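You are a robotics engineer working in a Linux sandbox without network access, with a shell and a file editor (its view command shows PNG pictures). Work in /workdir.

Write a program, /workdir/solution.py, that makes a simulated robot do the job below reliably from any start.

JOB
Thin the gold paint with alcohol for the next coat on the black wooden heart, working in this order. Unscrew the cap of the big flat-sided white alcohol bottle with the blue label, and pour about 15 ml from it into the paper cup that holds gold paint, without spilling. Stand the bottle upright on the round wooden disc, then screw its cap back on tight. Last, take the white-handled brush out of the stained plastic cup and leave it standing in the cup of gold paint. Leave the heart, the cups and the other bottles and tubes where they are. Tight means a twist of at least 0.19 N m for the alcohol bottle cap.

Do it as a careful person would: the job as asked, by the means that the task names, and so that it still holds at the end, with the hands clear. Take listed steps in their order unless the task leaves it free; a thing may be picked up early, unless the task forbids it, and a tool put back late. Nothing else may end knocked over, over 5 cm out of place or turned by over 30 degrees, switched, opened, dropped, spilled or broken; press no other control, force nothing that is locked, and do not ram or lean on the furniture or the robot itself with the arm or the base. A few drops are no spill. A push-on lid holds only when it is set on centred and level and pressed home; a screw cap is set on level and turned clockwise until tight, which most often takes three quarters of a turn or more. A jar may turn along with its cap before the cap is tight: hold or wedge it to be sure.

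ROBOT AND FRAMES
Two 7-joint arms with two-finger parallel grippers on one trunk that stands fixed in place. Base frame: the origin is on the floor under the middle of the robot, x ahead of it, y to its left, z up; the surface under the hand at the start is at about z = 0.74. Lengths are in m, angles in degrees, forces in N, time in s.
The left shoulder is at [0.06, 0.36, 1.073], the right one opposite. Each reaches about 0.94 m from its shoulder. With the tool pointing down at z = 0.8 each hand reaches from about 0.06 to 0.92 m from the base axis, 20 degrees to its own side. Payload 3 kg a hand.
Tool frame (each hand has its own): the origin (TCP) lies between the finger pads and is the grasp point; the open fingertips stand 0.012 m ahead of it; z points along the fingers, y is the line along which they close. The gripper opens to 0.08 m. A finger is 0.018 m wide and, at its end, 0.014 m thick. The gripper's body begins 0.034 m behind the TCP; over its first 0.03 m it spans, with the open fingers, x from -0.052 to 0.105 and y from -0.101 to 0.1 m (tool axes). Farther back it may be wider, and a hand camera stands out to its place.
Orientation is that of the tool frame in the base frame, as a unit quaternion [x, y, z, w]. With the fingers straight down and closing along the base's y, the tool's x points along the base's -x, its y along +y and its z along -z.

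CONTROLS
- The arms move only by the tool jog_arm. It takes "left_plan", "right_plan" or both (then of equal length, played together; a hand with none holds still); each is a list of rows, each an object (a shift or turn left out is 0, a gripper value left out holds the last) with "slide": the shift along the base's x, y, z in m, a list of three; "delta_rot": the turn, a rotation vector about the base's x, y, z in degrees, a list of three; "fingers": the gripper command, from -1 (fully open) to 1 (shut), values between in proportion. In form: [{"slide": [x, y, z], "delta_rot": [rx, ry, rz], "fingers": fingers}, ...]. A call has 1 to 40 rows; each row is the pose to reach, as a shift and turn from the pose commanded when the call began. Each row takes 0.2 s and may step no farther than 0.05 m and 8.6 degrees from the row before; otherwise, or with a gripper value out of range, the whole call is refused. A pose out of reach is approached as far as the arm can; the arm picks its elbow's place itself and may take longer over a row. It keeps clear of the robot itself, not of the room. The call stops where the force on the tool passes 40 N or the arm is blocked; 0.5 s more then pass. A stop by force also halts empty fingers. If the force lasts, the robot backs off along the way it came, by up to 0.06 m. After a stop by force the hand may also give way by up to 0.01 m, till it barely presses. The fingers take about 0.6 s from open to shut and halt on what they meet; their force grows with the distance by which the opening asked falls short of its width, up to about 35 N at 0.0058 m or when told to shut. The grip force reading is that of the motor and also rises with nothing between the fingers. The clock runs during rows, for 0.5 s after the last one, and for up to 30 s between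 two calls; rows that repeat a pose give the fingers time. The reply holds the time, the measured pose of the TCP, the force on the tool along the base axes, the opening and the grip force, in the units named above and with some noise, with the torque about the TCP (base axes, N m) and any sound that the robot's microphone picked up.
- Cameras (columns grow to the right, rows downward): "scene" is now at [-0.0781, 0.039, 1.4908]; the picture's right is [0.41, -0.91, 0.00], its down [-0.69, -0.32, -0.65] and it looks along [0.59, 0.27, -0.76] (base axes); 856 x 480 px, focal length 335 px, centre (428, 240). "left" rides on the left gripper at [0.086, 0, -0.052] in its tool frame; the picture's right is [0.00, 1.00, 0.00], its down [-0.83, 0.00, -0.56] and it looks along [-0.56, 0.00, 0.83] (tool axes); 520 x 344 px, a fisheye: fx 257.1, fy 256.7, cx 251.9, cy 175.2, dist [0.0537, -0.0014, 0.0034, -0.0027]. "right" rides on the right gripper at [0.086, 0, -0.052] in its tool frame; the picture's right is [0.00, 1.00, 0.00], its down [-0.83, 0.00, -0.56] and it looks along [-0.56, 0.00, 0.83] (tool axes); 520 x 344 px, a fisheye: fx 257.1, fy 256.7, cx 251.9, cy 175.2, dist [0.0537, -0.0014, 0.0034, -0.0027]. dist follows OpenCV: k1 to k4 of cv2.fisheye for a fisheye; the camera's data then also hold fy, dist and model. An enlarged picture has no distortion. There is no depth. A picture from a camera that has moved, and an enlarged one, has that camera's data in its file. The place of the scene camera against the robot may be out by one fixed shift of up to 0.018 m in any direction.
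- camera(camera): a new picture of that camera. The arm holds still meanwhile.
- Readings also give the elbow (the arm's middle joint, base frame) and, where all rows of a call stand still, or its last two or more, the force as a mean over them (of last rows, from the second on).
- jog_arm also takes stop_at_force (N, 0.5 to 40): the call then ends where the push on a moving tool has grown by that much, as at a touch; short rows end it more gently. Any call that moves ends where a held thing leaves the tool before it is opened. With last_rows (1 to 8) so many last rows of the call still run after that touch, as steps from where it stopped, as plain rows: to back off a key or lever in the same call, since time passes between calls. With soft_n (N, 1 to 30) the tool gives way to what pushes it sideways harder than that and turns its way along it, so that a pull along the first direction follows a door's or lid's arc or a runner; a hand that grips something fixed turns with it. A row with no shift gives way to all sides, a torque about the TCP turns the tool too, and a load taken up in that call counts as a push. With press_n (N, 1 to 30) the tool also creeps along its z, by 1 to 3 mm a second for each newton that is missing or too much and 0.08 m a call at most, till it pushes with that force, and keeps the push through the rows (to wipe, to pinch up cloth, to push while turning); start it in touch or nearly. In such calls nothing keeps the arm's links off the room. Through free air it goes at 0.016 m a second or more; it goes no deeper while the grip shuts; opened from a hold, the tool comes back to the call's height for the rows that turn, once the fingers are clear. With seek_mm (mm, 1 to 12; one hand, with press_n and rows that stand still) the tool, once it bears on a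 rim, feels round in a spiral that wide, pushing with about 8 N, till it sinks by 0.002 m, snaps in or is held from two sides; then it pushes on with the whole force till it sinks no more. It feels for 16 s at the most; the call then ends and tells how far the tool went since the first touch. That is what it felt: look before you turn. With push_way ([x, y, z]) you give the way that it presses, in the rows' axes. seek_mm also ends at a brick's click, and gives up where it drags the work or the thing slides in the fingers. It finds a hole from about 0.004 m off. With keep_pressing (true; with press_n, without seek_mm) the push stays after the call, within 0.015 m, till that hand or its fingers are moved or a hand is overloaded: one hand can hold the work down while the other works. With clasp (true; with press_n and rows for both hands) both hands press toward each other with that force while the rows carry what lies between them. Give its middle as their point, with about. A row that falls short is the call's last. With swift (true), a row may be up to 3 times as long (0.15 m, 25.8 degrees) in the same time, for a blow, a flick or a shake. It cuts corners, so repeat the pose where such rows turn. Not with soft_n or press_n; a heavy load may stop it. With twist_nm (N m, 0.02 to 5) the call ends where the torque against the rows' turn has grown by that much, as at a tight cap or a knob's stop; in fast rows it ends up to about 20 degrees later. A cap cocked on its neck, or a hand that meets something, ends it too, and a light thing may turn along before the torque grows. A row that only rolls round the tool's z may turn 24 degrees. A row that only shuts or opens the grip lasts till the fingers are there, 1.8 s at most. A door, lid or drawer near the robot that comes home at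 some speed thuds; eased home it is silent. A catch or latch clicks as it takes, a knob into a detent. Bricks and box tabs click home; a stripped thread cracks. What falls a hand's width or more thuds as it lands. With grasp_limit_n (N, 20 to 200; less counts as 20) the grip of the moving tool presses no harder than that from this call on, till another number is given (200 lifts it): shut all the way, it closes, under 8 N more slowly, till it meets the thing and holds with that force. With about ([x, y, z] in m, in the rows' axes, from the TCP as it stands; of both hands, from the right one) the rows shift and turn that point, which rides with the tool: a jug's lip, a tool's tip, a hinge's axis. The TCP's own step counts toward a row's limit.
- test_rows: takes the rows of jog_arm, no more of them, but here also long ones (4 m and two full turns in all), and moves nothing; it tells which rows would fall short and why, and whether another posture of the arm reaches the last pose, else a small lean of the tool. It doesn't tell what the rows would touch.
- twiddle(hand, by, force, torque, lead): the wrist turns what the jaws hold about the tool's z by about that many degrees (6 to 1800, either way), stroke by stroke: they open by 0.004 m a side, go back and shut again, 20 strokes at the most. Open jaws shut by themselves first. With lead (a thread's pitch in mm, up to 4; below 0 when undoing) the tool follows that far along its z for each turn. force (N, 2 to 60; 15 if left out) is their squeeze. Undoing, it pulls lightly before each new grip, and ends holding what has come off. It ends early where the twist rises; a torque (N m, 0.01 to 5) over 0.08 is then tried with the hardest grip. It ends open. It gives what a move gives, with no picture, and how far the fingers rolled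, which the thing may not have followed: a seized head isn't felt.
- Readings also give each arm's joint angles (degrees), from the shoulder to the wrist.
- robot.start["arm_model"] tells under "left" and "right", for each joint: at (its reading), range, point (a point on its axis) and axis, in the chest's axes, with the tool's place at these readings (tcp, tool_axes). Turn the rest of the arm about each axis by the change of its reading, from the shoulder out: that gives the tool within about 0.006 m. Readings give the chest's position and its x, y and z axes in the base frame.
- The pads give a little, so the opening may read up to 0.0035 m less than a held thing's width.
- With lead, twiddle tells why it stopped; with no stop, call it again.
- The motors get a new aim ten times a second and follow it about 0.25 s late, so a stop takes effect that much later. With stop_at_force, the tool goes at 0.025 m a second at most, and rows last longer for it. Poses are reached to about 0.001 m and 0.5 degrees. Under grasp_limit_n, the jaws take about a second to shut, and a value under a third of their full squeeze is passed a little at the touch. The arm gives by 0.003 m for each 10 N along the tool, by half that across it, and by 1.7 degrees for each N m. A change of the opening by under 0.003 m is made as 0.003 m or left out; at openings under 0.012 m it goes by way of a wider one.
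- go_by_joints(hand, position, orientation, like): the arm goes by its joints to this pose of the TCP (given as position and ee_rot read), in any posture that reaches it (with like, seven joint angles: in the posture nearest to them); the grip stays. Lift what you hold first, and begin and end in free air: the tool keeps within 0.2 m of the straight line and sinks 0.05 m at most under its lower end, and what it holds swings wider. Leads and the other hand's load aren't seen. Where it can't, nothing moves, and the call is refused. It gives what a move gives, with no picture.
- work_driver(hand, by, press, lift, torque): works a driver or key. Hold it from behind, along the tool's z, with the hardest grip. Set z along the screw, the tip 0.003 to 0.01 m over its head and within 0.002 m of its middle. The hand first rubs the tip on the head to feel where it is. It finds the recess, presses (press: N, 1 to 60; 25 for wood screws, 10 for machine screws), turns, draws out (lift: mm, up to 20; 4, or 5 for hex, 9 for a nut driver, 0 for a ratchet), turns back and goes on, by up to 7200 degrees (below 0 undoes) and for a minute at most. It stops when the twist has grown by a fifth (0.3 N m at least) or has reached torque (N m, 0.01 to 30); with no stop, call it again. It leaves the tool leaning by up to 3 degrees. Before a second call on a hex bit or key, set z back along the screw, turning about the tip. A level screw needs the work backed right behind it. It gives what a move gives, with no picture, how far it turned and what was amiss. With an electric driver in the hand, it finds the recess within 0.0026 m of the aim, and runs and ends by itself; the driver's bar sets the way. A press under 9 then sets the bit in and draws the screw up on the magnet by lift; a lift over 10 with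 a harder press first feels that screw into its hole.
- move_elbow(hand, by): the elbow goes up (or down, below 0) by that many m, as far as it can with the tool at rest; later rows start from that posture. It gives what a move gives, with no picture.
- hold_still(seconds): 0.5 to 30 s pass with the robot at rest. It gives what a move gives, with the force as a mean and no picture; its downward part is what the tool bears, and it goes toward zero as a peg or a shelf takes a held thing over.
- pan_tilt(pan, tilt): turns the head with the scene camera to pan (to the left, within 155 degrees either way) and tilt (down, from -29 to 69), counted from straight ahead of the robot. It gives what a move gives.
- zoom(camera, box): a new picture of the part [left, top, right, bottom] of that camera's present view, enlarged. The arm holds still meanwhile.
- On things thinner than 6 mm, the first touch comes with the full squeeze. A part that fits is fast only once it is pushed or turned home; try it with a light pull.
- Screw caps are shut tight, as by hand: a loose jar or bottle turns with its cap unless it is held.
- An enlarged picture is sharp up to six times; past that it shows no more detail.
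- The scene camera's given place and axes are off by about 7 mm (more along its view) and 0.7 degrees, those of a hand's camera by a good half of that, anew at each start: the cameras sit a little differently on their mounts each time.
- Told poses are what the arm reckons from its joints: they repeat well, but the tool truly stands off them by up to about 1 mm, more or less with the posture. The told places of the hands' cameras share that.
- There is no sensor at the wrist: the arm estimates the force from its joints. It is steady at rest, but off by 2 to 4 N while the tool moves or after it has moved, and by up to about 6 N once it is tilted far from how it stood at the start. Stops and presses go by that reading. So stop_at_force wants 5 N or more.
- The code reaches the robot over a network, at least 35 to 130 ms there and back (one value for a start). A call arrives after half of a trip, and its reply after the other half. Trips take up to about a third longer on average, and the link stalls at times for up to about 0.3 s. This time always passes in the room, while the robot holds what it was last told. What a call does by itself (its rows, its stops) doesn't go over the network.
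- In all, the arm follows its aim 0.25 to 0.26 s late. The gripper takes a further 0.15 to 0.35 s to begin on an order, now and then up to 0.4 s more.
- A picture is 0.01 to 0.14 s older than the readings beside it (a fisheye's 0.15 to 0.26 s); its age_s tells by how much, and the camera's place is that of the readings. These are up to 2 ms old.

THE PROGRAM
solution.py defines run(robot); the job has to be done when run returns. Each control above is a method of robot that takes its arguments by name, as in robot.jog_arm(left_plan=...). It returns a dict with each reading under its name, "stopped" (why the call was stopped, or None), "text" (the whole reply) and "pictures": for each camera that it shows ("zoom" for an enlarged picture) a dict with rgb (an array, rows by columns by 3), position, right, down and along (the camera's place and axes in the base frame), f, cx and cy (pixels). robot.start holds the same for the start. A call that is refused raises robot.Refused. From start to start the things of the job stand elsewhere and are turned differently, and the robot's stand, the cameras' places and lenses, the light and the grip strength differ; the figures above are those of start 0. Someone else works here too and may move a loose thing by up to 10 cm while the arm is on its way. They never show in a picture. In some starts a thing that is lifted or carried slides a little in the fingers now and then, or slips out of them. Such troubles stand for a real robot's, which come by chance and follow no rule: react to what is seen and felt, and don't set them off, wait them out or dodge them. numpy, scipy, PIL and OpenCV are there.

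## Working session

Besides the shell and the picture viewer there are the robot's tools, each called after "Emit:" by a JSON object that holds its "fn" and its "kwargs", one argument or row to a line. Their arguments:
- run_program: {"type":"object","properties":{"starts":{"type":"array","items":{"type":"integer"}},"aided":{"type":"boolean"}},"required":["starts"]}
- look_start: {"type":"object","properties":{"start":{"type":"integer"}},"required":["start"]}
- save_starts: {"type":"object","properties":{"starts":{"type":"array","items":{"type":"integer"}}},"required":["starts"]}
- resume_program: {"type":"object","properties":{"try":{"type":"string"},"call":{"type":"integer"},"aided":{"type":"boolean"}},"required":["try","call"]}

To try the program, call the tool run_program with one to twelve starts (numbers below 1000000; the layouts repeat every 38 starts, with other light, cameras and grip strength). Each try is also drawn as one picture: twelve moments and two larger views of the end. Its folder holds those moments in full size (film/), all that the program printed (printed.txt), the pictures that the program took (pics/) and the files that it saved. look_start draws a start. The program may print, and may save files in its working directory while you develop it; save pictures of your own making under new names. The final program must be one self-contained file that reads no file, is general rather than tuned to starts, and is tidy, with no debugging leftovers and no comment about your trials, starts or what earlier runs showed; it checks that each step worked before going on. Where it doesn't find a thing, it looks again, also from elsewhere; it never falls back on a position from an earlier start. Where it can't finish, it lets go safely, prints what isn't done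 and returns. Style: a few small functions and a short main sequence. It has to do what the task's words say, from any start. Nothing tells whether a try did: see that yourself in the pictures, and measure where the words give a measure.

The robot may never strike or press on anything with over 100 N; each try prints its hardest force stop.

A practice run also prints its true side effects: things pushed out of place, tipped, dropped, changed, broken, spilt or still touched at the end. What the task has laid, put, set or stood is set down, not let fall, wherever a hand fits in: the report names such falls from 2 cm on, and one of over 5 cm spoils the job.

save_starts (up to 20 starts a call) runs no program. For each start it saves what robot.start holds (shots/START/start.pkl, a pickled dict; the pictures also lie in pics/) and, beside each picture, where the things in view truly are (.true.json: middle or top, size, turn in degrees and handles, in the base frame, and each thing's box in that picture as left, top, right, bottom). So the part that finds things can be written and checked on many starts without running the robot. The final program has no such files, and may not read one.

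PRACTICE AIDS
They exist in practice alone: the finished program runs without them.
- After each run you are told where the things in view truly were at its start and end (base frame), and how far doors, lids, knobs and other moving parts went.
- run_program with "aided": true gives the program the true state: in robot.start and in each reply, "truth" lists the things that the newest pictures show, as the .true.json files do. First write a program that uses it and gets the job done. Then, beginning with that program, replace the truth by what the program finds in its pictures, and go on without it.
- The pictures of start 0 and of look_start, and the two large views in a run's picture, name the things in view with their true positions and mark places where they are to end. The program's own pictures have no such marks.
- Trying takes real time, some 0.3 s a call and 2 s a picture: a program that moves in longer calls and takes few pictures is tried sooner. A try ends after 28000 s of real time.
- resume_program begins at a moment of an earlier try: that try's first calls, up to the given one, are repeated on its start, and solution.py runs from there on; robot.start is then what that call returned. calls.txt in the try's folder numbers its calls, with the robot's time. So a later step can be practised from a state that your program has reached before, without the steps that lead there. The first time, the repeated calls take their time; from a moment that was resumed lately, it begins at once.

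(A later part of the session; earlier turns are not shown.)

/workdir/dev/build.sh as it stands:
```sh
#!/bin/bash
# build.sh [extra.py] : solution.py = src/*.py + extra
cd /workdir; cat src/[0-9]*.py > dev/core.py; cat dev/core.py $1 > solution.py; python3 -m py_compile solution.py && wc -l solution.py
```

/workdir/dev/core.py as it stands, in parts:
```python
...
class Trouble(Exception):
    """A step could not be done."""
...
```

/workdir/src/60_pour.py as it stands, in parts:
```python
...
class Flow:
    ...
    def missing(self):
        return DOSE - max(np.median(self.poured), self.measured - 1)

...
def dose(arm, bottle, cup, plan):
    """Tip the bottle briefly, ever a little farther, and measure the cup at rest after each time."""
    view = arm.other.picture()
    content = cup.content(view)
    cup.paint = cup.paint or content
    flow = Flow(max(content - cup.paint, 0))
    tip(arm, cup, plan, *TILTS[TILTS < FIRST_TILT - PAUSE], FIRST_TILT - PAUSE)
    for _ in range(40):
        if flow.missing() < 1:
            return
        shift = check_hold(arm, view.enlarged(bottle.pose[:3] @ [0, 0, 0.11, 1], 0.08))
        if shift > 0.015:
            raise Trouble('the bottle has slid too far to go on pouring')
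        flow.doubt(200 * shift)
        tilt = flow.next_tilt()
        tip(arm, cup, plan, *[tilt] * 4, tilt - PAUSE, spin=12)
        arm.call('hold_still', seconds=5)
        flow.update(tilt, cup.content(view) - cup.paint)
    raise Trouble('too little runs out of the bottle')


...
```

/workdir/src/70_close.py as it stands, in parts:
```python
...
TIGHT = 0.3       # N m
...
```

```bash
cd /workdir; cat src/70_close.py src/80_brush.py src/85_fallen.py src/90_main.py; cat dev/x_run.py
```

```text
# ---------------------------------------------------------------- capping

TIGHT = 0.3       # N m
ASIDE = np.vstack([np.zeros(3), ring(0.0012, count=6), ring(0.0024, count=11)])


def capping_plan(arms, bottle, cap):
    """The arm that screws the cap on, its pitch, and how the other one steadies the bottle (None: it can't).

    A cap that lies out of such an arm's reach is first passed on to it."""
    users = cappers(arms, bottle, bottle.pose)
    for _ in range(3):
        able = [user for user in users if bottle.capped or picking(*user, cap, cap.place[None])[0]]
        for arm, pitch in able:
            team = best_team([arm.other], bottle, [pitch])
            if team:
                return arm, pitch, team
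        if able:
            return *able[0], None
        helpers = itertools.product([users[0][0], users[0][0].other] if users else [], PITCHES)
        helper = next((helper for helper in helpers if picking(*helper, cap, cap.place[None])[0]), None)
        if helper:
            pick_cap(*helper, cap)
            lay_down(helper[0], cap, users)
    raise Trouble('no hand reaches both the cap and the bottle')


def pick_cap(arm, pitch, cap):
    grips = cap_grips([pitch])
    arm.grip(0.05)
    i = approach(arm, cap, from_above(grips), need=0.006, seeds=40)
    grasp_from_above(arm, cap, grips[i], CAP_WIDTH)
    arm.room.things.remove(cap)
    lift(arm, 0.06)


def set_cap_on(arm, bottle, cap, arc):
    """Lower the held cap over the neck; where it lands on the neck's rim, try again a little aside."""
    if slid(arm, arm.look(cap)[1]):
        raise Trouble('the cap has slid in the fingers')
    seat = bottle.pose @ arc[2]
    seat[:2, 3] += (bottle.top - (seat @ arm.grasp)[:3, 3])[:2]
    arm.move(raised(seat, 0.03), raised(seat, 0.018), speed=0.03)
    for aside in ASIDE:
        arm.move(pose(aside + 0.016 * UP) @ seat, speed=0.02)
        arm.lower(0.018)
        if arm.pose[2, 3] < seat[2, 3] + 0.008:
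            bottle.pose = pose((cap.place - bottle.top) * [1, 1, 0]) @ bottle.pose
            arm.held, bottle.capped = None, True
            return
        arm.move(raised(arm.pose, 0.005), speed=0.02)
    lift(arm, 0.04)
    raise Trouble('the cap does not go over the neck')


def turned_along(arm, bottle):
    """Look how far the bottle has turned clockwise since it was last seen."""
    before = bottle.pose
    bottle.examine(arm.look(bottle), bottle.place)
    return (20 - difference(before, bottle.pose)[1][2]) % 180 - 20


def screw_on(arm, bottle, arc):
    """Turn the cap stroke by stroke till it stalls twice running.

    A bottle that no hand steadies is pressed down from when it first turns along."""
    span, arc, seen = -difference(arc[2], arc[-2])[1][2], bottle.pose @ arc, Bottle(bottle.pose)
    alone, pressed, stalls = arm.other.held is not bottle, False, 0
    for _ in range(int(2 * THREAD / span)):
        twist(arm, bottle, -span, pressed, spin=15, twist_nm=TIGHT)
        stroke = np.clip(-difference(arc[2], arm.pose)[1][2], 0, span)
        arm.grip(CAP_GAP)
        gain = stroke - (turned_along(arm, seen) if alone else 0)
        bottle.wound += gain
        stalls = stalls + 1 if gain < 15 and pressed == alone else 0
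        if stalls == 2:
            return
        pressed = alone and (pressed or gain < span - 12)
        arm.move(*raised(arc[2 + int(4 * stroke / span):1:-1], 0.002), speed=0.05, spin=40)
    raise Trouble('the cap does not get tight')


def close_bottle(arms, bottle, cap, cup, disc):
    """Screw the cap back on, and see that the bottle then still stands on the disc."""
    if not disc.bears(bottle):
        stand_on_disc(arms, bottle, cup, disc)
    arm, pitch, team = capping_plan(arms, bottle, cap)
    if not bottle.capped:
        pick_cap(arm, pitch, cap)
    arc = steady(*team, bottle, [pitch]) if team else over_cap(arm, bottle, [pitch])
    if bottle.capped:
        arm.grip(CAP_GAP)
        arm.move(*bottle.pose @ arc[:3], speed=0.05)
    else:
        set_cap_on(arm, bottle, cap, arc)
    screw_on(arm, bottle, arc)
    if bottle.wound < 200:
        unscrew(arm, bottle, cap, arc)
        raise Trouble('the cap sat crooked')
    arm.move(raised(arm.pose, 0.04), speed=0.05)
    let_go(arm.other)
    unmoved(bottle, arm)
    arm.park()
    if not disc.bears(bottle):
        raise Trouble('the bottle has come off the disc')


# ---------------------------------------------------------------- the brush

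BRUSH_WIDTH, BRUSH_GAP = 0.007, 0.034
BRUSH_GRIPS = np.array([turn(z=spin) @ pose(UP * 0.133) @ slant(pitch, False) for pitch in (90, 65, 40) for spin in range(0, 360, 30)])
HEADINGS, SPINS = standing(np.zeros(3), 30), standing(np.zeros(3), 60)
# Poses, in a cup's frame, in which the brush stands on the bottom, just short of leaning on the rim.
LEANINGS = (HEADINGS[:, None] @ pose([-0.01, 0, 0.004]) @ turn(y=25) @ SPINS).reshape(-1, 4, 4)


def stand_brush(arm, brush, cup):
    """Stand the held brush in this cup, leaning on the rim."""
    cup.brush = None
    i = approach(arm, cup, from_above(LEANINGS @ np.linalg.inv(arm.grasp), (0.1, 0.03, 0)), True, opening=BRUSH_GAP, need=0.006)
    slid(arm, *arm.other.look(brush))
    tool = cup.pose @ LEANINGS[i] @ np.linalg.inv(arm.grasp)
    if arm.move(raised(tool, 0.09), speed=0.05) or arm.move(raised(tool, 0.015), speed=0.03):
        raise Trouble('the brush is stopped on its way into the cup')
    arm.lower(0.015)
    arm.release(BRUSH_GAP)
    cup.brush, cup.pose = brush, cup.pose @ HEADINGS[i // len(SPINS)]
    withdraw(arm)


def move_brush(arms, brush, tumbler, cup):
    """Take the brush out of the stained cup and stand it in the paint."""
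    paths = np.stack([BRUSH_GRIPS @ pose(UP * -0.07), BRUSH_GRIPS], 1)
    paths = np.concatenate([paths, np.linalg.inv(tumbler.rest) @ raised(tumbler.rest @ paths[:, 1:], 0.1)], 1)
    arm, onward = best_carrier(arms, brush, BRUSH_GRIPS, paths, cup.pose @ LEANINGS, np.inf, BRUSH_GAP)
    if not cup.brush:
        arm.grip(BRUSH_GAP)
        i = approach(arm, tumbler, tumbler.rest @ paths, merits=onward, need=0.006, seeds=30, skip=[brush])
        arm.move(*brush.pose @ paths[i, :2], speed=0.05)
        grasp(arm, brush, BRUSH_WIDTH)
        lift(arm, 0.1)
        stand_brush(arm, brush, cup)
    unmoved(cup, arm.other)
    arm.other.park()


# ---------------------------------------------------------------- things that have dropped

LYING = turn(y=90) @ turn(z=90)   # lays a standing thing down along x, a flat side up


def lying_grips(x, z, pitches, back=0.0):
    """Tool poses, from either end and with the camera on either side, whose jaws close across a thing that lies along x."""
    return np.array([end @ pose([x, 0, z]) @ slant(pitch) @ pose(UP * -back) @ side
                     for end in FLIPS for pitch in pitches for side in FLIPS])


def hollowness(cap, views):
    """How far the views show a bright rim round a darker hollow at the open end of a cap in this pose."""
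    rings = apply(cap, np.array([ring(radius) for radius in (0.008, 0.0125, 0.0133, 0.014)]))
    shades = np.array([view.shades(rings).mean(2) for view in views])
    contrast = np.median(1 - shades[:, 0] / (shades[:, 1:].max(1) + 0.01), 1)
    return (contrast - 0.14) @ [max(unit(cap[:3, 3] - view.eye) @ cap[:3, 2] - 0.1, 0) for view in views]


class Fallen(Thing):
    """A thing that has tipped over. Its own frame stands level on the table, under the mark by which it is spotted."""

    rest = None          # the pose of the thing in that frame
    way = 0              # where all its shades so far say that it points
    raises = ()          # turns that bring it upright or nearer to that, the best first
    free = (0, 1, 5)
    yaws, guesses = range(0, 360, 5), 6
    least = 0.5
    lost = True

    def __init__(self, thing, parts):
        super().__init__()
        self.thing, self.name = thing, thing.name
        self.parts, self.balls = [apply(self.rest, part) for part in parts], thing.carried(self.rest)

    def distance(self, points):
        return type(self.thing)(self.pose @ self.rest).distance(points)

    def sense(self, where, views):
        """How much its shades speak for this pose rather than for the one turned end for end."""
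        return 0

    def examine(self, views, place):
        share, ends = super().examine(views, place), self.pose @ FLIPS
        self.way = self.way + sum(self.sense(where, views) * where[:3, 0] for where in ends)
        self.pose = ends[int(self.way @ ends[0, :3, 0] < 0)]
        return share

    def turned_up(self, angle):
        """Its poses over a point of the table once it has been turned toward upright by this angle."""
        points = apply(turn(y=-angle), np.vstack(self.parts))
        return pose(-np.append(points[:, :2].mean(0), points[:, 2].min())) @ turn(y=-angle)[None]


class LyingBottle(Fallen):
    rest = pose([-0.065, 0, 0.0255]) @ LYING
    circle, stretch = (0.008, 0.047), (0.055, 0.028)
    grips, width = lying_grips(-0.027, 0.037, (90, 75, 60, 50)), 0.076
    raises, least = (90,), 0.35

    def __init__(self, bottle):
        super().__init__(bottle, bottle.parts[1:3])

    def coloured(self, red, green, blue):
        return max(red, green, blue) > 0.3


class LyingCap(Fallen):
    rest = pose([-0.0075, 0, 0.0145]) @ LYING
    circle, stretch = (0.003, 0.0145), (0.0045, 0.0115)
    yaws = range(-90, 90, 10)
    grips, width = lying_grips(0, 0.0145, (90, 75, 62, 50), 0.007), CAP_WIDTH
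    raises = (80, 65, 50)

    def __init__(self, cap):
        super().__init__(cap, [drum(0.0145, 0, 0.015)])

    def coloured(self, red, green, blue):
        return max(red, green, blue) > 0.8

    def sense(self, where, views):
        return hollowness(where @ self.rest, views)


class UpturnedCap(Fallen):
    rest = pose(UP * 0.015) @ turn(y=180)
    circle = (0.0122, 0.015)
    free, yaws = (0, 1), (0,)
    grips, width = (cap_grips((47, 60, 66), 30)[:, None] @ FLIPS).reshape(-1, 4, 4), CAP_WIDTH
    raises = (82, 75)

    def __init__(self, cap):
        super().__init__(cap, [ring(0.0117), drum(0.0145, 0, 0.015)])

    def coloured(self, red, green, blue):
        return max(red, green, blue) < 0.85

    def examine(self, views, place):
        return super().examine(views, place) * (hollowness(self.pose @ self.rest, views) > 0)

    def turned_up(self, angle):
        return super().turned_up(angle) @ HEADINGS


class LyingBrush(Fallen):
    rest = pose([-0.0565, 0, 0.0038]) @ LYING
    circle, stretch = (0.0032, 0.0038), (0.0093, 0)
    grips, width = np.vstack([pose([x, 0, 0]) @ lying_grips(0, 0.0038, (90, 70), 0.0097) for x in (0.045, 0.065, 0.085)]), BRUSH_WIDTH

    def __init__(self, brush):
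        super().__init__(brush, [*brush.parts, drum(0.003, 0.014, 0.044)])

    def coloured(self, red, green, blue):
        return max(red, green, blue) < 0.4

    def sense(self, where, views):
        return Brush(where @ self.rest).likeness(views)

    def examine(self, views, place):
        return min(super().examine(views, place), 2 * self.sense(self.pose, views))


def set_right(arms, fallen):
    """Turn a fallen thing toward upright; where no hand can, lay it where one can get at it better."""
    spots = standing(arms[0].room.spots(0.06, arms, [fallen], 6), 30)
    places = [(spots[:, None] @ fallen.turned_up(angle)).reshape(-1, 4, 4) for angle in fallen.raises]
    merits = [np.full(len(each), 1.5 - 0.3 * i) for i, each in enumerate(places)]
    handy = from_above(spots @ fallen.grips[len(fallen.grips) * 3 // 4])
    places.append(spots)
    merits.append(np.max([arm.postures(handy, skip=[fallen], partner=arm.other.rest)[0] for arm in arms], 0) - 3)
    places, merits = np.vstack(places), np.concatenate(merits)
    arm = pick_up(arms, fallen, fallen.grips, fallen.width, 0.08, places, merits)
    put_away(arm, places, min(fallen.width + 0.021, OPEN), merits)


def regain(arms, thing, *shapes):
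    """Find a thing that has dropped, upright or in one of these other shapes, and set it right; tells the shape it ends in."""
    room = arms[0].room
    for _ in range(6):
        thing.pose = pose([*thing.lost.place[:2], thing.floor])
        found = search(arms[0], thing.top, thing, *[shape(thing) for shape in shapes])
        room.things = [each for each in room.things if each is not thing.lost] + [found]
        thing.lost = found if isinstance(found, Fallen) else None
        if not thing.lost:
            return found
        if isinstance(found, LyingBottle) and not thing.capped:
            print('Not done without spilling: the open bottle has fallen over.')
        set_right(arms, found)
    raise Trouble(f'the {thing.name} does not get upright')


def regain_bottle(arms, bottle, disc):
    bottle.floor = disc.top[2] if np.linalg.norm((bottle.lost.place - disc.place)[:2]) < 0.03 else TABLE
    regain(arms, bottle, LyingBottle)


def regain_cap(arms, cap, bottle):
    """The cap may also have dropped back on the neck."""
    perched = copy.copy(cap)
    perched.floor = bottle.place[2] + 0.158
    bottle.capped = regain(arms, cap, LyingCap, UpturnedCap, lambda _: perched) is perched
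    arms[0].room.things = [each for each in arms[0].room.things if each is not perched]


def regain_brush(arms, brush, tumbler, cup):
    """The brush leans in one of the cups, or it is picked up from the table and stood in the paint."""
    cup.brush, lying = brush, LyingBrush(brush)
    found = search(arms[0], brush.place, lying, tumbler, cup)
    cup.brush = brush if found is cup else None
    if found is lying:
        brush.pose = lying.pose @ lying.rest
        arm = pick_up(arms, lying, lying.grips, lying.width, 0.1, cup.pose @ LEANINGS @ np.linalg.inv(lying.rest), np.inf)
        brush.pose, brush.lost = lying.pose @ lying.rest, None
        arm.hold(brush)
        stand_brush(arm, brush, cup)
    brush.lost = None


# ---------------------------------------------------------------- the job

def free_hands(arms, tumbler):
    """Put down what the hands carry, and take them out of the way."""
    for arm in sorted(arms, key=lambda arm: arm.held is not None and arm.held.place[2]):
        arm.call('hold_still', seconds=1)
        thing = arm.held
        if thing is None or abs(thing.place[2] - thing.floor) < 0.003:
            let_go(arm)
        elif isinstance(thing, Brush):
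            stand_brush(arm, thing, tumbler)
        elif isinstance(thing, Cap):
            lay_down(arm, thing, [(arm, pitch) for pitch in PITCHES])
        else:
            put_away(arm, standing(arm.room.spots(0.06, [arm], [thing], 40)), min(arm.read('opening') + 0.025, OPEN))


def tidy(arms, bottle, cap, cup, disc, brush, tumbler):
    """After trouble: free both hands, and get back what they have lost."""
    free_hands(arms, tumbler)
    if bottle.lost:
        regain_bottle(arms, bottle, disc)
    if cap.lost:
        regain_cap(arms, cap, bottle)
    if brush.lost:
        regain_brush(arms, brush, tumbler, cup)


def attempt(step, arms, things, tries=6):
    """Do a step, tidying up and beginning it again after trouble; tells whether it got done."""
    troubles = (Trouble, arms[0].robot.Refused)
    for tried in range(tries):
        try:
            if tried:
                tidy(arms, *things)
            step()
            return True
        except troubles as trouble:
            print(f'Trouble: {trouble}.')
    with contextlib.suppress(*troubles):
        free_hands(arms, things[-1])
    return False


def run(robot):
    state, room = dict(robot.start), Room()
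    arms = [Arm(robot, state, side, room) for side in ('right', 'left')]
    arms[0].other, arms[1].other = arms[::-1]
    things = bottle, cap, cup, disc, brush, tumbler = Bottle(), Cap(), Cup(), Disc(), Brush(), Tumbler()
    tumbler.brush = brush
    room.things = [bottle, cup, disc, tumbler, brush]
    steps = [('find the things', lambda: survey(arms, [bottle, cup, disc, tumbler])),
             ('unscrew the cap', lambda: open_bottle(arms, bottle, cap, cup, disc)),
             ('pour 15 ml into the gold paint', lambda: pour(arms, bottle, cup, disc)),
             ('stand the bottle on the disc', lambda: stand_on_disc(arms, bottle, cup, disc)),
             ('screw the cap on', lambda: close_bottle(arms, bottle, cap, cup, disc)),
             ('stand the brush in the gold paint', lambda: move_brush(arms, brush, tumbler, cup))]
    for i, (_, step) in enumerate(steps):
        if not attempt(step, arms, things):
            print('Not done:', '; '.join(name for name, _ in steps[i:]))
            return
    print('All steps are done.')


# ---- development wrapper
import sys,time,pickle,glob,traceback; sys.path.insert(0,'/workdir/dev'); from harness import Logged
np.set_printoptions(precision=4,suppress=True,linewidth=160)
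_run,_survey,_attempt,_content,_slid,_dose,_screw=run,survey,attempt,Cup.content,slid,dose,screw_on
G={}
def survey(arms,things):
    G['arms']=arms; room=arms[0].room
    for f in glob.glob('/workdir/dev/cache/*.pkl'):
        c=pickle.load(open(f,'rb'))
        if np.abs(np.array(c['key'])-G['key']).max()<0.0003:
            for a in arms: a.mount=c['mounts'][a.side]
            for t in room.things:
                if type(t).__name__ in c['poses']: t.pose=c['poses'][type(t).__name__]
            room.points,room.white,room.paper,room.known=c['points'].astype(float),c['white'],c['paper'],c['known']; room.set_height(c['height'])
            t=things[3]; t.pose=pose(t.place)@turn(z=np.degrees(np.arctan2(*t.brush.pose[1::-1,2])))
            for a in arms: a.park()
            return
    _survey(arms,things)
    pickle.dump(dict(key=G['key'],mounts={a.side:a.mount for a in arms},poses={type(t).__name__:t.pose for t in room.things},points=room.points.astype(np.float32),white=room.white,paper=room.paper,known=room.known,height=room.height),open('survey.pkl','wb'))
def snap(tag):
    arms=G['arms']; n=G['robot'].n; room=arms[0].room
    things=G['things']
    pickle.dump(dict(state={k:v for k,v in arms[0].state.items() if k!='pictures'},key=G['key'],tag=tag,things=[dict(vars(t),brush=None,lost=None) for t in things],inroom=[things.index(t) for t in room.things if t in things],
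        held=[(None if a.held is None else things.index(a.held),a.grasp,a.mount) for a in arms],room=(room.points.astype(np.float32),room.white,room.paper,room.known,room.height)),open(f'snap_{tag}.pkl','wb'))
    print(f"[{tag} t={arms[0].state['clock']:.0f}]",end=' ',flush=True)
def attempt(step,arms,things,tries=4):
    G['arms']=arms; k=G['k']=G.get('k',-1)+1
    if not k:
        G['things']=things=list(things)
        if G['snap']:
            s=G['snap']; room=arms[0].room; room.things=[things[i] for i in s['inroom']]; room.points,room.white,room.paper,room.known,h=s['room']
            for t,v in zip(things,s['things']): vars(t).update({a:b for a,b in v.items() if a!='brush'})
            room.set_height(h)
            for a,(i,g,m) in zip(arms,s['held']): a.held=None if i is None else things[i]; a.grasp=g; a.mount=m
    if G['snap'] and k<int(G['snap']['tag']) or k>LAST: return True
    if k: arms[0].call('hold_still',seconds=0.51); snap(k)
    def traced():
        try: step()
        except Trouble as e: print('<',*[f.name for f in traceback.extract_tb(e.__traceback__)][2:],f"t={arms[0].state['clock']:.0f}>",end=' '); raise
    return _attempt(traced,arms,things,TRIES)
def content(s,v):
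    G['view']=v; r=_content(s,v); G.setdefault('ml',[]).append(r); return r
Cup.content=content
NAMES={'alcohol bottle':('alcohol bottle',0.083),'cap':('alcohol bottle cap',0.0075),'brush':('art brush',0.08)}
def slid(a,*v):
    th=a.held; name,z=NAMES[th.name]; before=th.pose.copy(); G['robot'].truth.pop(name,None); g0=a.grasp.copy()
    r=_slid(a,*v); t=G['robot'].truth.get(name)
    G.setdefault('slids',[]).append(dict(side=a.side,n=len(v),clock=a.state['clock'],before=before,after=th.pose,grasp=g0,name=th.name,truth=t)); pickle.dump(G['slids'],open('slids.pkl','wb'))
    e=[0,0]
    if t: e=[np.linalg.norm(T[:3]@[0,0,z,1]-t['centre'])*1000 for T in(before,th.pose)]
    if r or e[0]>4: print(f"slid {th.name[:5]} {r*1000:.0f} t={a.state['clock']:.0f}"+(f" err {e[0]:.0f}>{e[1]:.0f} tilt {np.degrees(np.arccos(th.pose[2,2].clip(-1,1)))-t['tilt']:.0f};" if t else ';'),end=' ')
    return r
_update,_set_cap_on,_lower=Flow.update,set_cap_on,Arm.lower
def update(f,tilt,m):
    _update(f,tilt,m); G['tilt']=tilt; G['m']=m
    if abs(m)>0.7: print(f"{tilt:.1f}:{m:.1f}/{DOSE-f.missing():.1f}",end=' ')
Flow.update=update
def dose(arm,bottle,cup,plan):
    print('dose',arm.side,plan[:2],end=' '); _dose(arm,bottle,cup,plan); print('paint',round(cup.paint,1),'h',round(np.interp(G['tilt'],TILTS,plan[2:]),3),end=' ')
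def lower(a,d):
    G['low']=G.get('low',0)+1; return _lower(a,d)
Arm.lower=lower
def set_cap_on(arm,bottle,cap,arc):
    G['low']=0; b=bottle.place.copy(); _set_cap_on(arm,bottle,cap,arc)
    print('pecks',G['low'],'off(tool)',((bottle.place-b)@arm.pose[:3,:3]*1000).round(1),'z',round(1000*(arm.pose[2,3]-(bottle.pose@arc[2])[2,3]),1),end=' ')
def screw_on(arm,*a):
    _screw(arm,*a); print('screwed',round(a[0].wound),'two' if arm.other.held else 'one',end=' ')
_tip=tip
def tip(arm,cup,plan,*tilts,spin=20):
    if STREAM and spin==12 and 2<G.get('m',0)<10:
        _tip(arm,cup,plan,*tilts[:2],spin=spin); h=np.interp(tilts[0],TILTS,plan[2:]); v=G['view'].enlarged(cup.top+UP*h/2,h/2+0.04)
        G.setdefault('streams',[]).append(dict(clock=arm.state['clock'],plan=plan,cup=cup.pose,bottle=arm.held.pose,tilt=tilts[0],rgb=v.rgb,pose=v.pose,focal=v.focal,centre=v.centre)); pickle.dump(G['streams'],open('streams.pkl','wb'))
        return _tip(arm,cup,plan,tilts[-1],spin=spin)
    _tip(arm,cup,plan,*tilts,spin=spin)
STREAM=False
_search,_find=search,find
def find(shape,*a):
    r=_find(shape,*a); G.setdefault('shares',[]).append(f'{type(shape).__name__[:9]}:{r:.2f}')
    if a[-1]<0.02 and r<shape.least+0.1: print('close',G['shares'][-1],end=' ')
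    return r
def search(arm,centre,*shapes):
    G['shares']=[]
    try: f=_search(arm,centre,*shapes)
    finally: print('search',*[x for x in G['shares'] if not x.endswith('0.00')],f"({len(G['shares'])//len(shapes)}) t={arm.state['clock']:.0f}",end=' ')
    name,z=NAMES.get(f.name,(None,0)); t=G['robot'].truth.get(name); T=f.pose@f.rest if isinstance(f,Fallen) else f.pose
    print('->',type(f).__name__,*([f"err {np.linalg.norm(T[:3]@[0,0,z,1]-t['centre'])*1000:.0f} at {t['centre']} tilt {t['tilt']}"] if t else []),end='; ',flush=True); return f
_pour=pour
def pour(arms,bottle,cup,disc):
    _pour(arms,bottle,cup,disc); out=[]
    for s in (4,): arms[0].call('hold_still',seconds=s); out.append(round(float(_content(cup,G['view'])-cup.paint),1))
    print('final',out,end=' ')
LAST,TRIES=9,6
def run(robot):
    robot=G['robot']=Logged(robot); G['snap']=None
    if 'arm_model' not in robot.start:
        for f in glob.glob('/workdir/runs/*/snap_*.pkl'):
            s=pickle.load(open(f,'rb'))
            if s['state']['clock']==robot.start['clock'] and s['state']['left_position']==robot.start['left_position']: G['snap']=s
        robot.start=dict(G['snap']['state'],**robot.start); G['key']=G['snap']['key']
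    else: G['key']=robot.start['pictures']['left']['position']
    _run(robot)
```

```bash
cd /workdir; dev/build.sh; ls runs | tail -30; (time /tmp/py t_g4.py 12345 040_start66 040_start67 036_start56) > /tmp/a.txt 2>&1 & (time /tmp/py t_g4.py 2345 040_start68; /tmp/py t_g4.py 12345 040_start57) > /tmp/b.txt 2>&1; wait; cat /tmp/a.txt /tmp/b.txt
```

```text
2057 solution.py
034_start75
035_start45
035_start48
035_start49
035_start52
035_start53
035_start54
036_start56
036_start57
036_start58
036_start59
036_start62
036_start63
037_start54
037_start55
037_start56
037_start57
037_start59
037_start63
038_start56
038_start57
038_start62
038_start63
039_start57
039_start62
039_start63
040_start57
040_start66
040_start67
040_start68
040_start66 two [1 True 107 s] [2 True 35 s] [3 True 7 s] two [4 True 9 s] [5 True 7 s] 
040_start67 two [1 True 100 s] [2 True 47 s] [3 True 7 s] two [4 True 9 s] [5 True 6 s] 
036_start56 two [1 True 91 s] [2 True 37 s] [3 True 6 s] two [4 True 8 s] [5 True 6 s] 

real	8m10.984s
user	8m7.913s
sys	0m0.326s
040_start68 [2 True 69 s] [3 True 7 s] detour False ONE [4 True 13 s] [5 True 7 s] 

real	1m37.804s
user	1m37.127s
sys	0m0.180s
040_start57 two [1 True 102 s] [2 True 46 s] [3 True 7 s] two [4 True 8 s] [5 True 7 s] 
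```

```bash
cd /workdir; python3 - <<'E'
import sys; sys.path.insert(0,'/tmp'); from sub import *
sub('60_pour.py',"""        if flow.missing() < 1:
            return
""","""        if flow.missing() < 1:
            return print(f'Poured: the cup shows {flow.measured:.1f} ml more.')
""")
sub('70_close.py',"""        raise Trouble('the bottle has come off the disc')
""","""        raise Trouble('the bottle has come off the disc')
    print(f'Capped: it stalls at {TIGHT} N m after {bottle.wound:.0f} degrees.')
""")
sub('90_main.py',"troubles = (Trouble, arms[0].robot.Refused)","troubles = (Trouble, arms[0].robot.Refused, ValueError, IndexError, cv2.error)")
E
dev/build.sh
```

```text
2058 solution.py
```

Emit:
{"fn": "run_program", "kwargs": {
  "starts": [87,104,105,106]
}}

```text
start 87: the program ran to its end; ended at 1123 s after 685 calls; force stops 0; side effects: none; picture: runs/041_start87/film.png
truly, at the start (base frame, m): alcohol bottle middle [0.819, 0.005, 0.823], turned 124.0 degrees; gold paint cup middle [0.485, 0.066, 0.768], turned -128.0 degrees; round blank middle [0.292, -0.032, 0.743], turned -76.0 degrees; art brush middle [0.872, 0.133, 0.814], turned 179.0 degrees; gold paint flip lid middle [0.582, -0.154, 0.836], turned to -0.0 degrees (shut 0.0, open 150.0); gold paint cap middle [0.582, -0.154, 0.824], turned -1.0 degrees; red paint tube middle [0.673, 0.16, 0.83], turned 173.0 degrees; pearl paint flip lid middle [0.607, -0.098, 0.836], turned to -0.0 degrees (shut 0.0, open 150.0); pearl paint cap middle [0.607, -0.098, 0.824], turned -5.0 degrees; texture paste tube middle [0.73, 0.189, 0.837], turned 169.0 degrees; gold paint bottle middle [0.582, -0.154, 0.784], turned -1.0 degrees; pearl paint bottle middle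 [0.607, -0.098, 0.784], turned -5.0 degrees; red stir stick middle [0.627, 0.046, 0.791], turned -20.0 degrees; tube cap middle [0.673, 0.16, 0.751], turned 173.0 degrees; red paint cup middle [0.635, 0.061, 0.768], turned -6.0 degrees; tube cap middle [0.73, 0.189, 0.754], turned 169.0 degrees
truly, at the end (base frame, m): alcohol bottle middle [0.292, -0.031, 0.829], turned -30.0 degrees; gold paint cup middle [0.485, 0.066, 0.768], turned -128.0 degrees; round blank middle [0.292, -0.032, 0.743], turned -76.0 degrees; art brush middle [0.498, 0.04, 0.812], turned 49.0 degrees; tote lid middle [0.575, 0.645, 0.886], turned -90.0 degrees
truly, parts that move: gold paint flip lid turns from 0 (shut) to 150 (open) degrees: -0 at the start, -0 to -0 on the way, -0 at the end; pearl paint flip lid turns from 0 (shut) to 150 (open) degrees: -0 at the start, -0 to -0 on the way, -0 at the end; alcohol sprayer trigger turns from 0 (shut) to 20 (open) degrees: -0 at the start, -0 to -0 on the way, -0 at the end; medium pump slides from 0 (shut) to 13 (open) mm: -0 at the start, -0 to -0 on the way, -0 at the end
Trouble: the alcohol bottle has slipped out of the fingers.
Poured: the cup shows 16.7 ml more.
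Capped: it stalls at 0.3 N m after 454 degrees.
All steps are done.

start 104: the program ran to its end; ended at 994 s after 618 calls; force stops 0; side effects: none; picture: runs/041_start104/film.png
truly, at the start (base frame, m): alcohol bottle middle [0.965, 0.324, 0.823], turned 155.0 degrees; gold paint cup middle [0.515, 0.32, 0.768], turned -87.0 degrees; round blank middle [0.297, 0.194, 0.743], turned -4.0 degrees; art brush middle [0.822, 0.233, 0.814], turned 179.0 degrees; pearl paint flip lid middle [0.557, 0.002, 0.836], turned to -0.0 degrees (shut 0.0, open 150.0); gold paint flip lid middle [0.532, -0.054, 0.836], turned to -0.0 degrees (shut 0.0, open 150.0); pearl paint cap middle [0.557, 0.002, 0.824], turned -5.0 degrees; gold paint cap middle [0.532, -0.054, 0.824], turned -1.0 degrees; pearl paint bottle middle [0.557, 0.002, 0.784], turned -5.0 degrees; gold paint bottle middle [0.532, -0.054, 0.784], turned -1.0 degrees; red stir stick middle [0.577, 0.146, 0.791], turned -20.0 degrees; tote lid middle [0.525, 0.745, 0.886], turned -90.0 degrees; portion cup middle [0.694, -0.07, 0.766], turned 161.0 degrees; red paint cup middle [0.585, 0.161, 0.768], turned -6.0 degrees; red paint tube middle [0.623, 0.26, 0.83], turned 173.0 degrees; painted heart middle [0.747, -0.157, 0.795], turned -90.0 degrees
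truly, at the end (base frame, m): alcohol bottle middle [0.297, 0.2, 0.829], turned 177.0 degrees; gold paint cup middle [0.515, 0.32, 0.768], turned -87.0 degrees; round blank middle [0.297, 0.194, 0.743], turned -4.0 degrees; art brush middle [0.515, 0.291, 0.812], turned -170.0 degrees; tote lid middle [0.525, 0.745, 0.886], turned -90.0 degrees
truly, parts that move: pearl paint flip lid turns from 0 (shut) to 150 (open) degrees: -0 at the start, -0 to -0 on the way, -0 at the end; gold paint flip lid turns from 0 (shut) to 150 (open) degrees: -0 at the start, -0 to -0 on the way, -0 at the end; alcohol sprayer trigger turns from 0 (shut) to 20 (open) degrees: -0 at the start, -0 to -0 on the way, -0 at the end; medium pump slides from 0 (shut) to 13 (open) mm: -0 at the start, -0 to -0 on the way, -0 at the end; heat tool switch turns from 9 (shut) to -9 (open) degrees: 9 at the start, 9 to 9 on the way, 9 at the end; box lid turns from 0 (shut) to 170 (open) degrees: -0 at the start, -0 to -0 on the way, -0 at the end
Poured: the cup shows 15.5 ml more.
Capped: it stalls at 0.3 N m after 449 degrees.
All steps are done.

start 105: the program ran to its end; ended at 993 s after 640 calls; force stops 0; side effects: none; picture: runs/041_start105/film.png
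truly, at the start (base frame, m): alcohol bottle middle [0.946, -0.217, 0.823], turned 4.0 degrees; gold paint cup middle [0.52, 0.003, 0.768], turned 145.0 degrees; round blank middle [0.288, -0.187, 0.743], turned -143.0 degrees; art brush middle [0.822, -0.067, 0.814], turned 179.0 degrees; gold paint flip lid middle [0.532, -0.354, 0.836], turned to -0.0 degrees (shut 0.0, open 150.0); gold paint cap middle [0.532, -0.354, 0.824], turned -1.0 degrees; pearl paint flip lid middle [0.557, -0.298, 0.836], turned to -0.0 degrees (shut 0.0, open 150.0); pearl paint cap middle [0.557, -0.298, 0.824], turned -5.0 degrees; gold paint bottle middle [0.532, -0.354, 0.784], turned -1.0 degrees; tote lid middle [0.525, 0.445, 0.886], turned -90.0 degrees; pearl paint bottle middle [0.557, -0.298, 0.784], turned -5.0 degrees; texture paste tube middle [0.68, -0.011, 0.837], turned 169.0 degrees; red paint tube middle [0.623, -0.04, 0.83], turned 173.0 degrees; portion cup middle [0.694, -0.37, 0.766], turned 161.0 degrees; red stir stick middle [0.577, -0.154, 0.791], turned -20.0 degrees; portion cup middle [0.691, -0.499, 0.766], turned 157.0 degrees
truly, at the end (base frame, m): alcohol bottle middle [0.288, -0.187, 0.829], turned -17.0 degrees; gold paint cup middle [0.52, 0.003, 0.768], turned 145.0 degrees; round blank middle [0.288, -0.187, 0.743], turned -143.0 degrees; art brush middle [0.534, -0.023, 0.812], turned 158.0 degrees; tote lid middle [0.525, 0.445, 0.886], turned -90.0 degrees
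truly, parts that move: gold paint flip lid turns from 0 (shut) to 150 (open) degrees: -0 at the start, -0 to -0 on the way, -0 at the end; pearl paint flip lid turns from 0 (shut) to 150 (open) degrees: -0 at the start, -0 to -0 on the way, -0 at the end; alcohol sprayer trigger turns from 0 (shut) to 20 (open) degrees: -0 at the start, -0 to -0 on the way, -0 at the end
Poured: the cup shows 15.7 ml more.
Capped: it stalls at 0.3 N m after 448 degrees.
All steps are done.

start 106: the program ran to its end; ended at 966 s after 608 calls; force stops 0; side effects: none; picture: runs/041_start106/film.png
truly, at the start (base frame, m): alcohol bottle middle [0.931, -0.125, 0.823], turned -100.0 degrees; gold paint cup middle [0.676, -0.101, 0.768], turned 91.0 degrees; round blank middle [0.294, -0.269, 0.743], turned -172.0 degrees; art brush middle [0.822, 0.033, 0.814], turned 179.0 degrees; red paint tube middle [0.623, 0.06, 0.83], turned 173.0 degrees; texture paste tube middle [0.68, 0.089, 0.837], turned 169.0 degrees; gold paint flip lid middle [0.532, -0.254, 0.836], turned to -0.0 degrees (shut 0.0, open 150.0); gold paint cap middle [0.532, -0.254, 0.824], turned -1.0 degrees; pearl paint flip lid middle [0.557, -0.198, 0.836], turned to -0.0 degrees (shut 0.0, open 150.0); pearl paint cap middle [0.557, -0.198, 0.824], turned -5.0 degrees; red stir stick middle [0.577, -0.054, 0.791], turned -20.0 degrees; tube cap middle [0.623, 0.06, 0.751], turned 173.0 degrees; red paint cup middle [0.585, -0.039, 0.768], turned -6.0 degrees; gold paint bottle middle [0.532, -0.254, 0.784], turned -1.0 degrees; tube cap middle [0.68, 0.089, 0.754], turned 169.0 degrees; silver stir stick middle [0.732, 0.004, 0.791], turned 87.0 degrees
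truly, at the end (base frame, m): alcohol bottle middle [0.294, -0.271, 0.829], turned 134.0 degrees; gold paint cup middle [0.676, -0.101, 0.768], turned 92.0 degrees; round blank middle [0.294, -0.269, 0.743], turned -173.0 degrees; art brush middle [0.691, -0.076, 0.811], turned -159.0 degrees; tote lid middle [0.525, 0.545, 0.886], turned -90.0 degrees; alcohol bottle cap middle [0.294, -0.271, 0.908], turned -96.0 degrees
truly, parts that move: gold paint flip lid turns from 0 (shut) to 150 (open) degrees: -0 at the start, -0 to -0 on the way, -0 at the end; pearl paint flip lid turns from 0 (shut) to 150 (open) degrees: -0 at the start, -0 to -0 on the way, -0 at the end; alcohol sprayer trigger turns from 0 (shut) to 20 (open) degrees: -0 at the start, -0 to -0 on the way, -0 at the end; medium pump slides from 0 (shut) to 13 (open) mm: -0 at the start, -0 to -0 on the way, -0 at the end
Poured: the cup shows 16.8 ml more.
Capped: it stalls at 0.3 N m after 444 degrees.
All steps are done.
```

```bash
cd /workdir; cp solution.py /tmp/solution_041.py; rm -rf /tmp/src_041; cp -r src /tmp/src_041; ls runs/041_start87 runs/041_start87/film; ls runs/041_start87/pics | wc -l; grep -n -i "left the tool\|thud\|stopped" runs/041_start87/calls.txt | head; head -c 1500 runs/041_start87/calls.txt
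```

```text
runs/041_start87:
calls.txt
film
film.png
pics
printed.txt
solution.py

runs/041_start87/film:
00_0s.png
01_32s.png
02_67s.png
03_103s.png
04_149s.png
05_207s.png
06_354s.png
07_489s.png
08_714s.png
09_839s.png
10_988s.png
11_1123s.png
334
1 3.0 s go_by_joints
2 4.0 s go_by_joints
3 5.6 s hold_still
4 5.6 s camera
5 7.0 s go_by_joints
6 8.6 s go_by_joints
7 9.7 s hold_still
8 9.7 s camera
9 10.6 s jog_arm
10 11.7 s hold_still
11 11.7 s camera
12 12.8 s jog_arm
13 13.8 s hold_still
14 13.9 s camera
15 16.0 s go_by_joints
16 18.1 s go_by_joints
17 19.5 s go_by_joints
18 20.5 s hold_still
19 20.6 s camera
20 21.6 s jog_arm
21 22.6 s hold_still
22 22.6 s camera
23 23.6 s jog_arm
24 24.7 s hold_still
25 24.7 s camera
26 26.6 s go_by_joints
27 27.7 s hold_still
28 27.7 s camera
29 28.7 s jog_arm
30 29.8 s hold_still
31 29.8 s camera
32 30.8 s jog_arm
33 31.8 s hold_still
34 31.9 s camera
35 34.0 s go_by_joints
36 36.2 s go_by_joints
37 37.9 s go_by_joints
38 38.9 s hold_still
39 39.0 s camera
40 40.0 s jog_arm
41 41.0 s hold_still
42 41.0 s camera
43 42.0 s jog_arm
44 43.0 s hold_still
45 43.1 s camera
46 45.1 s go_by_joints
47 47.1 s go_by_joints
48 49.1 s go_by_joints
49 50.6 s go_by_joints
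50 51.4 s go_by_joints
51 52.5 s hold_still
52 52.5 s camera
53 53.5 s jog_arm
54 54.5 s hold_still
55 54.6 s camera
56 55.6 s jog_arm
57 56.6 s hold_still
58 56.6 s camera
59 58.2 s go_by_joints
60 59.5 s go_by_joints
61 61.0 s go_by_joints
62 62.9 s go_by_joints
63 64.8 s go_by_joints
64 67.0 s go_by_joints
65 67.8 s go_by_joints
66 68.8 s hold_still
67 68.9 s camera
68 69.9 s jog_arm
69 70.9 s hold_still
70 71.0 s camera
71 71.9 s jog_arm
72 73.0 s hold_still
73 73.0 s camera
74 75.1 s go_by_joints
75 77.2 s go_by_joints
76 7
```

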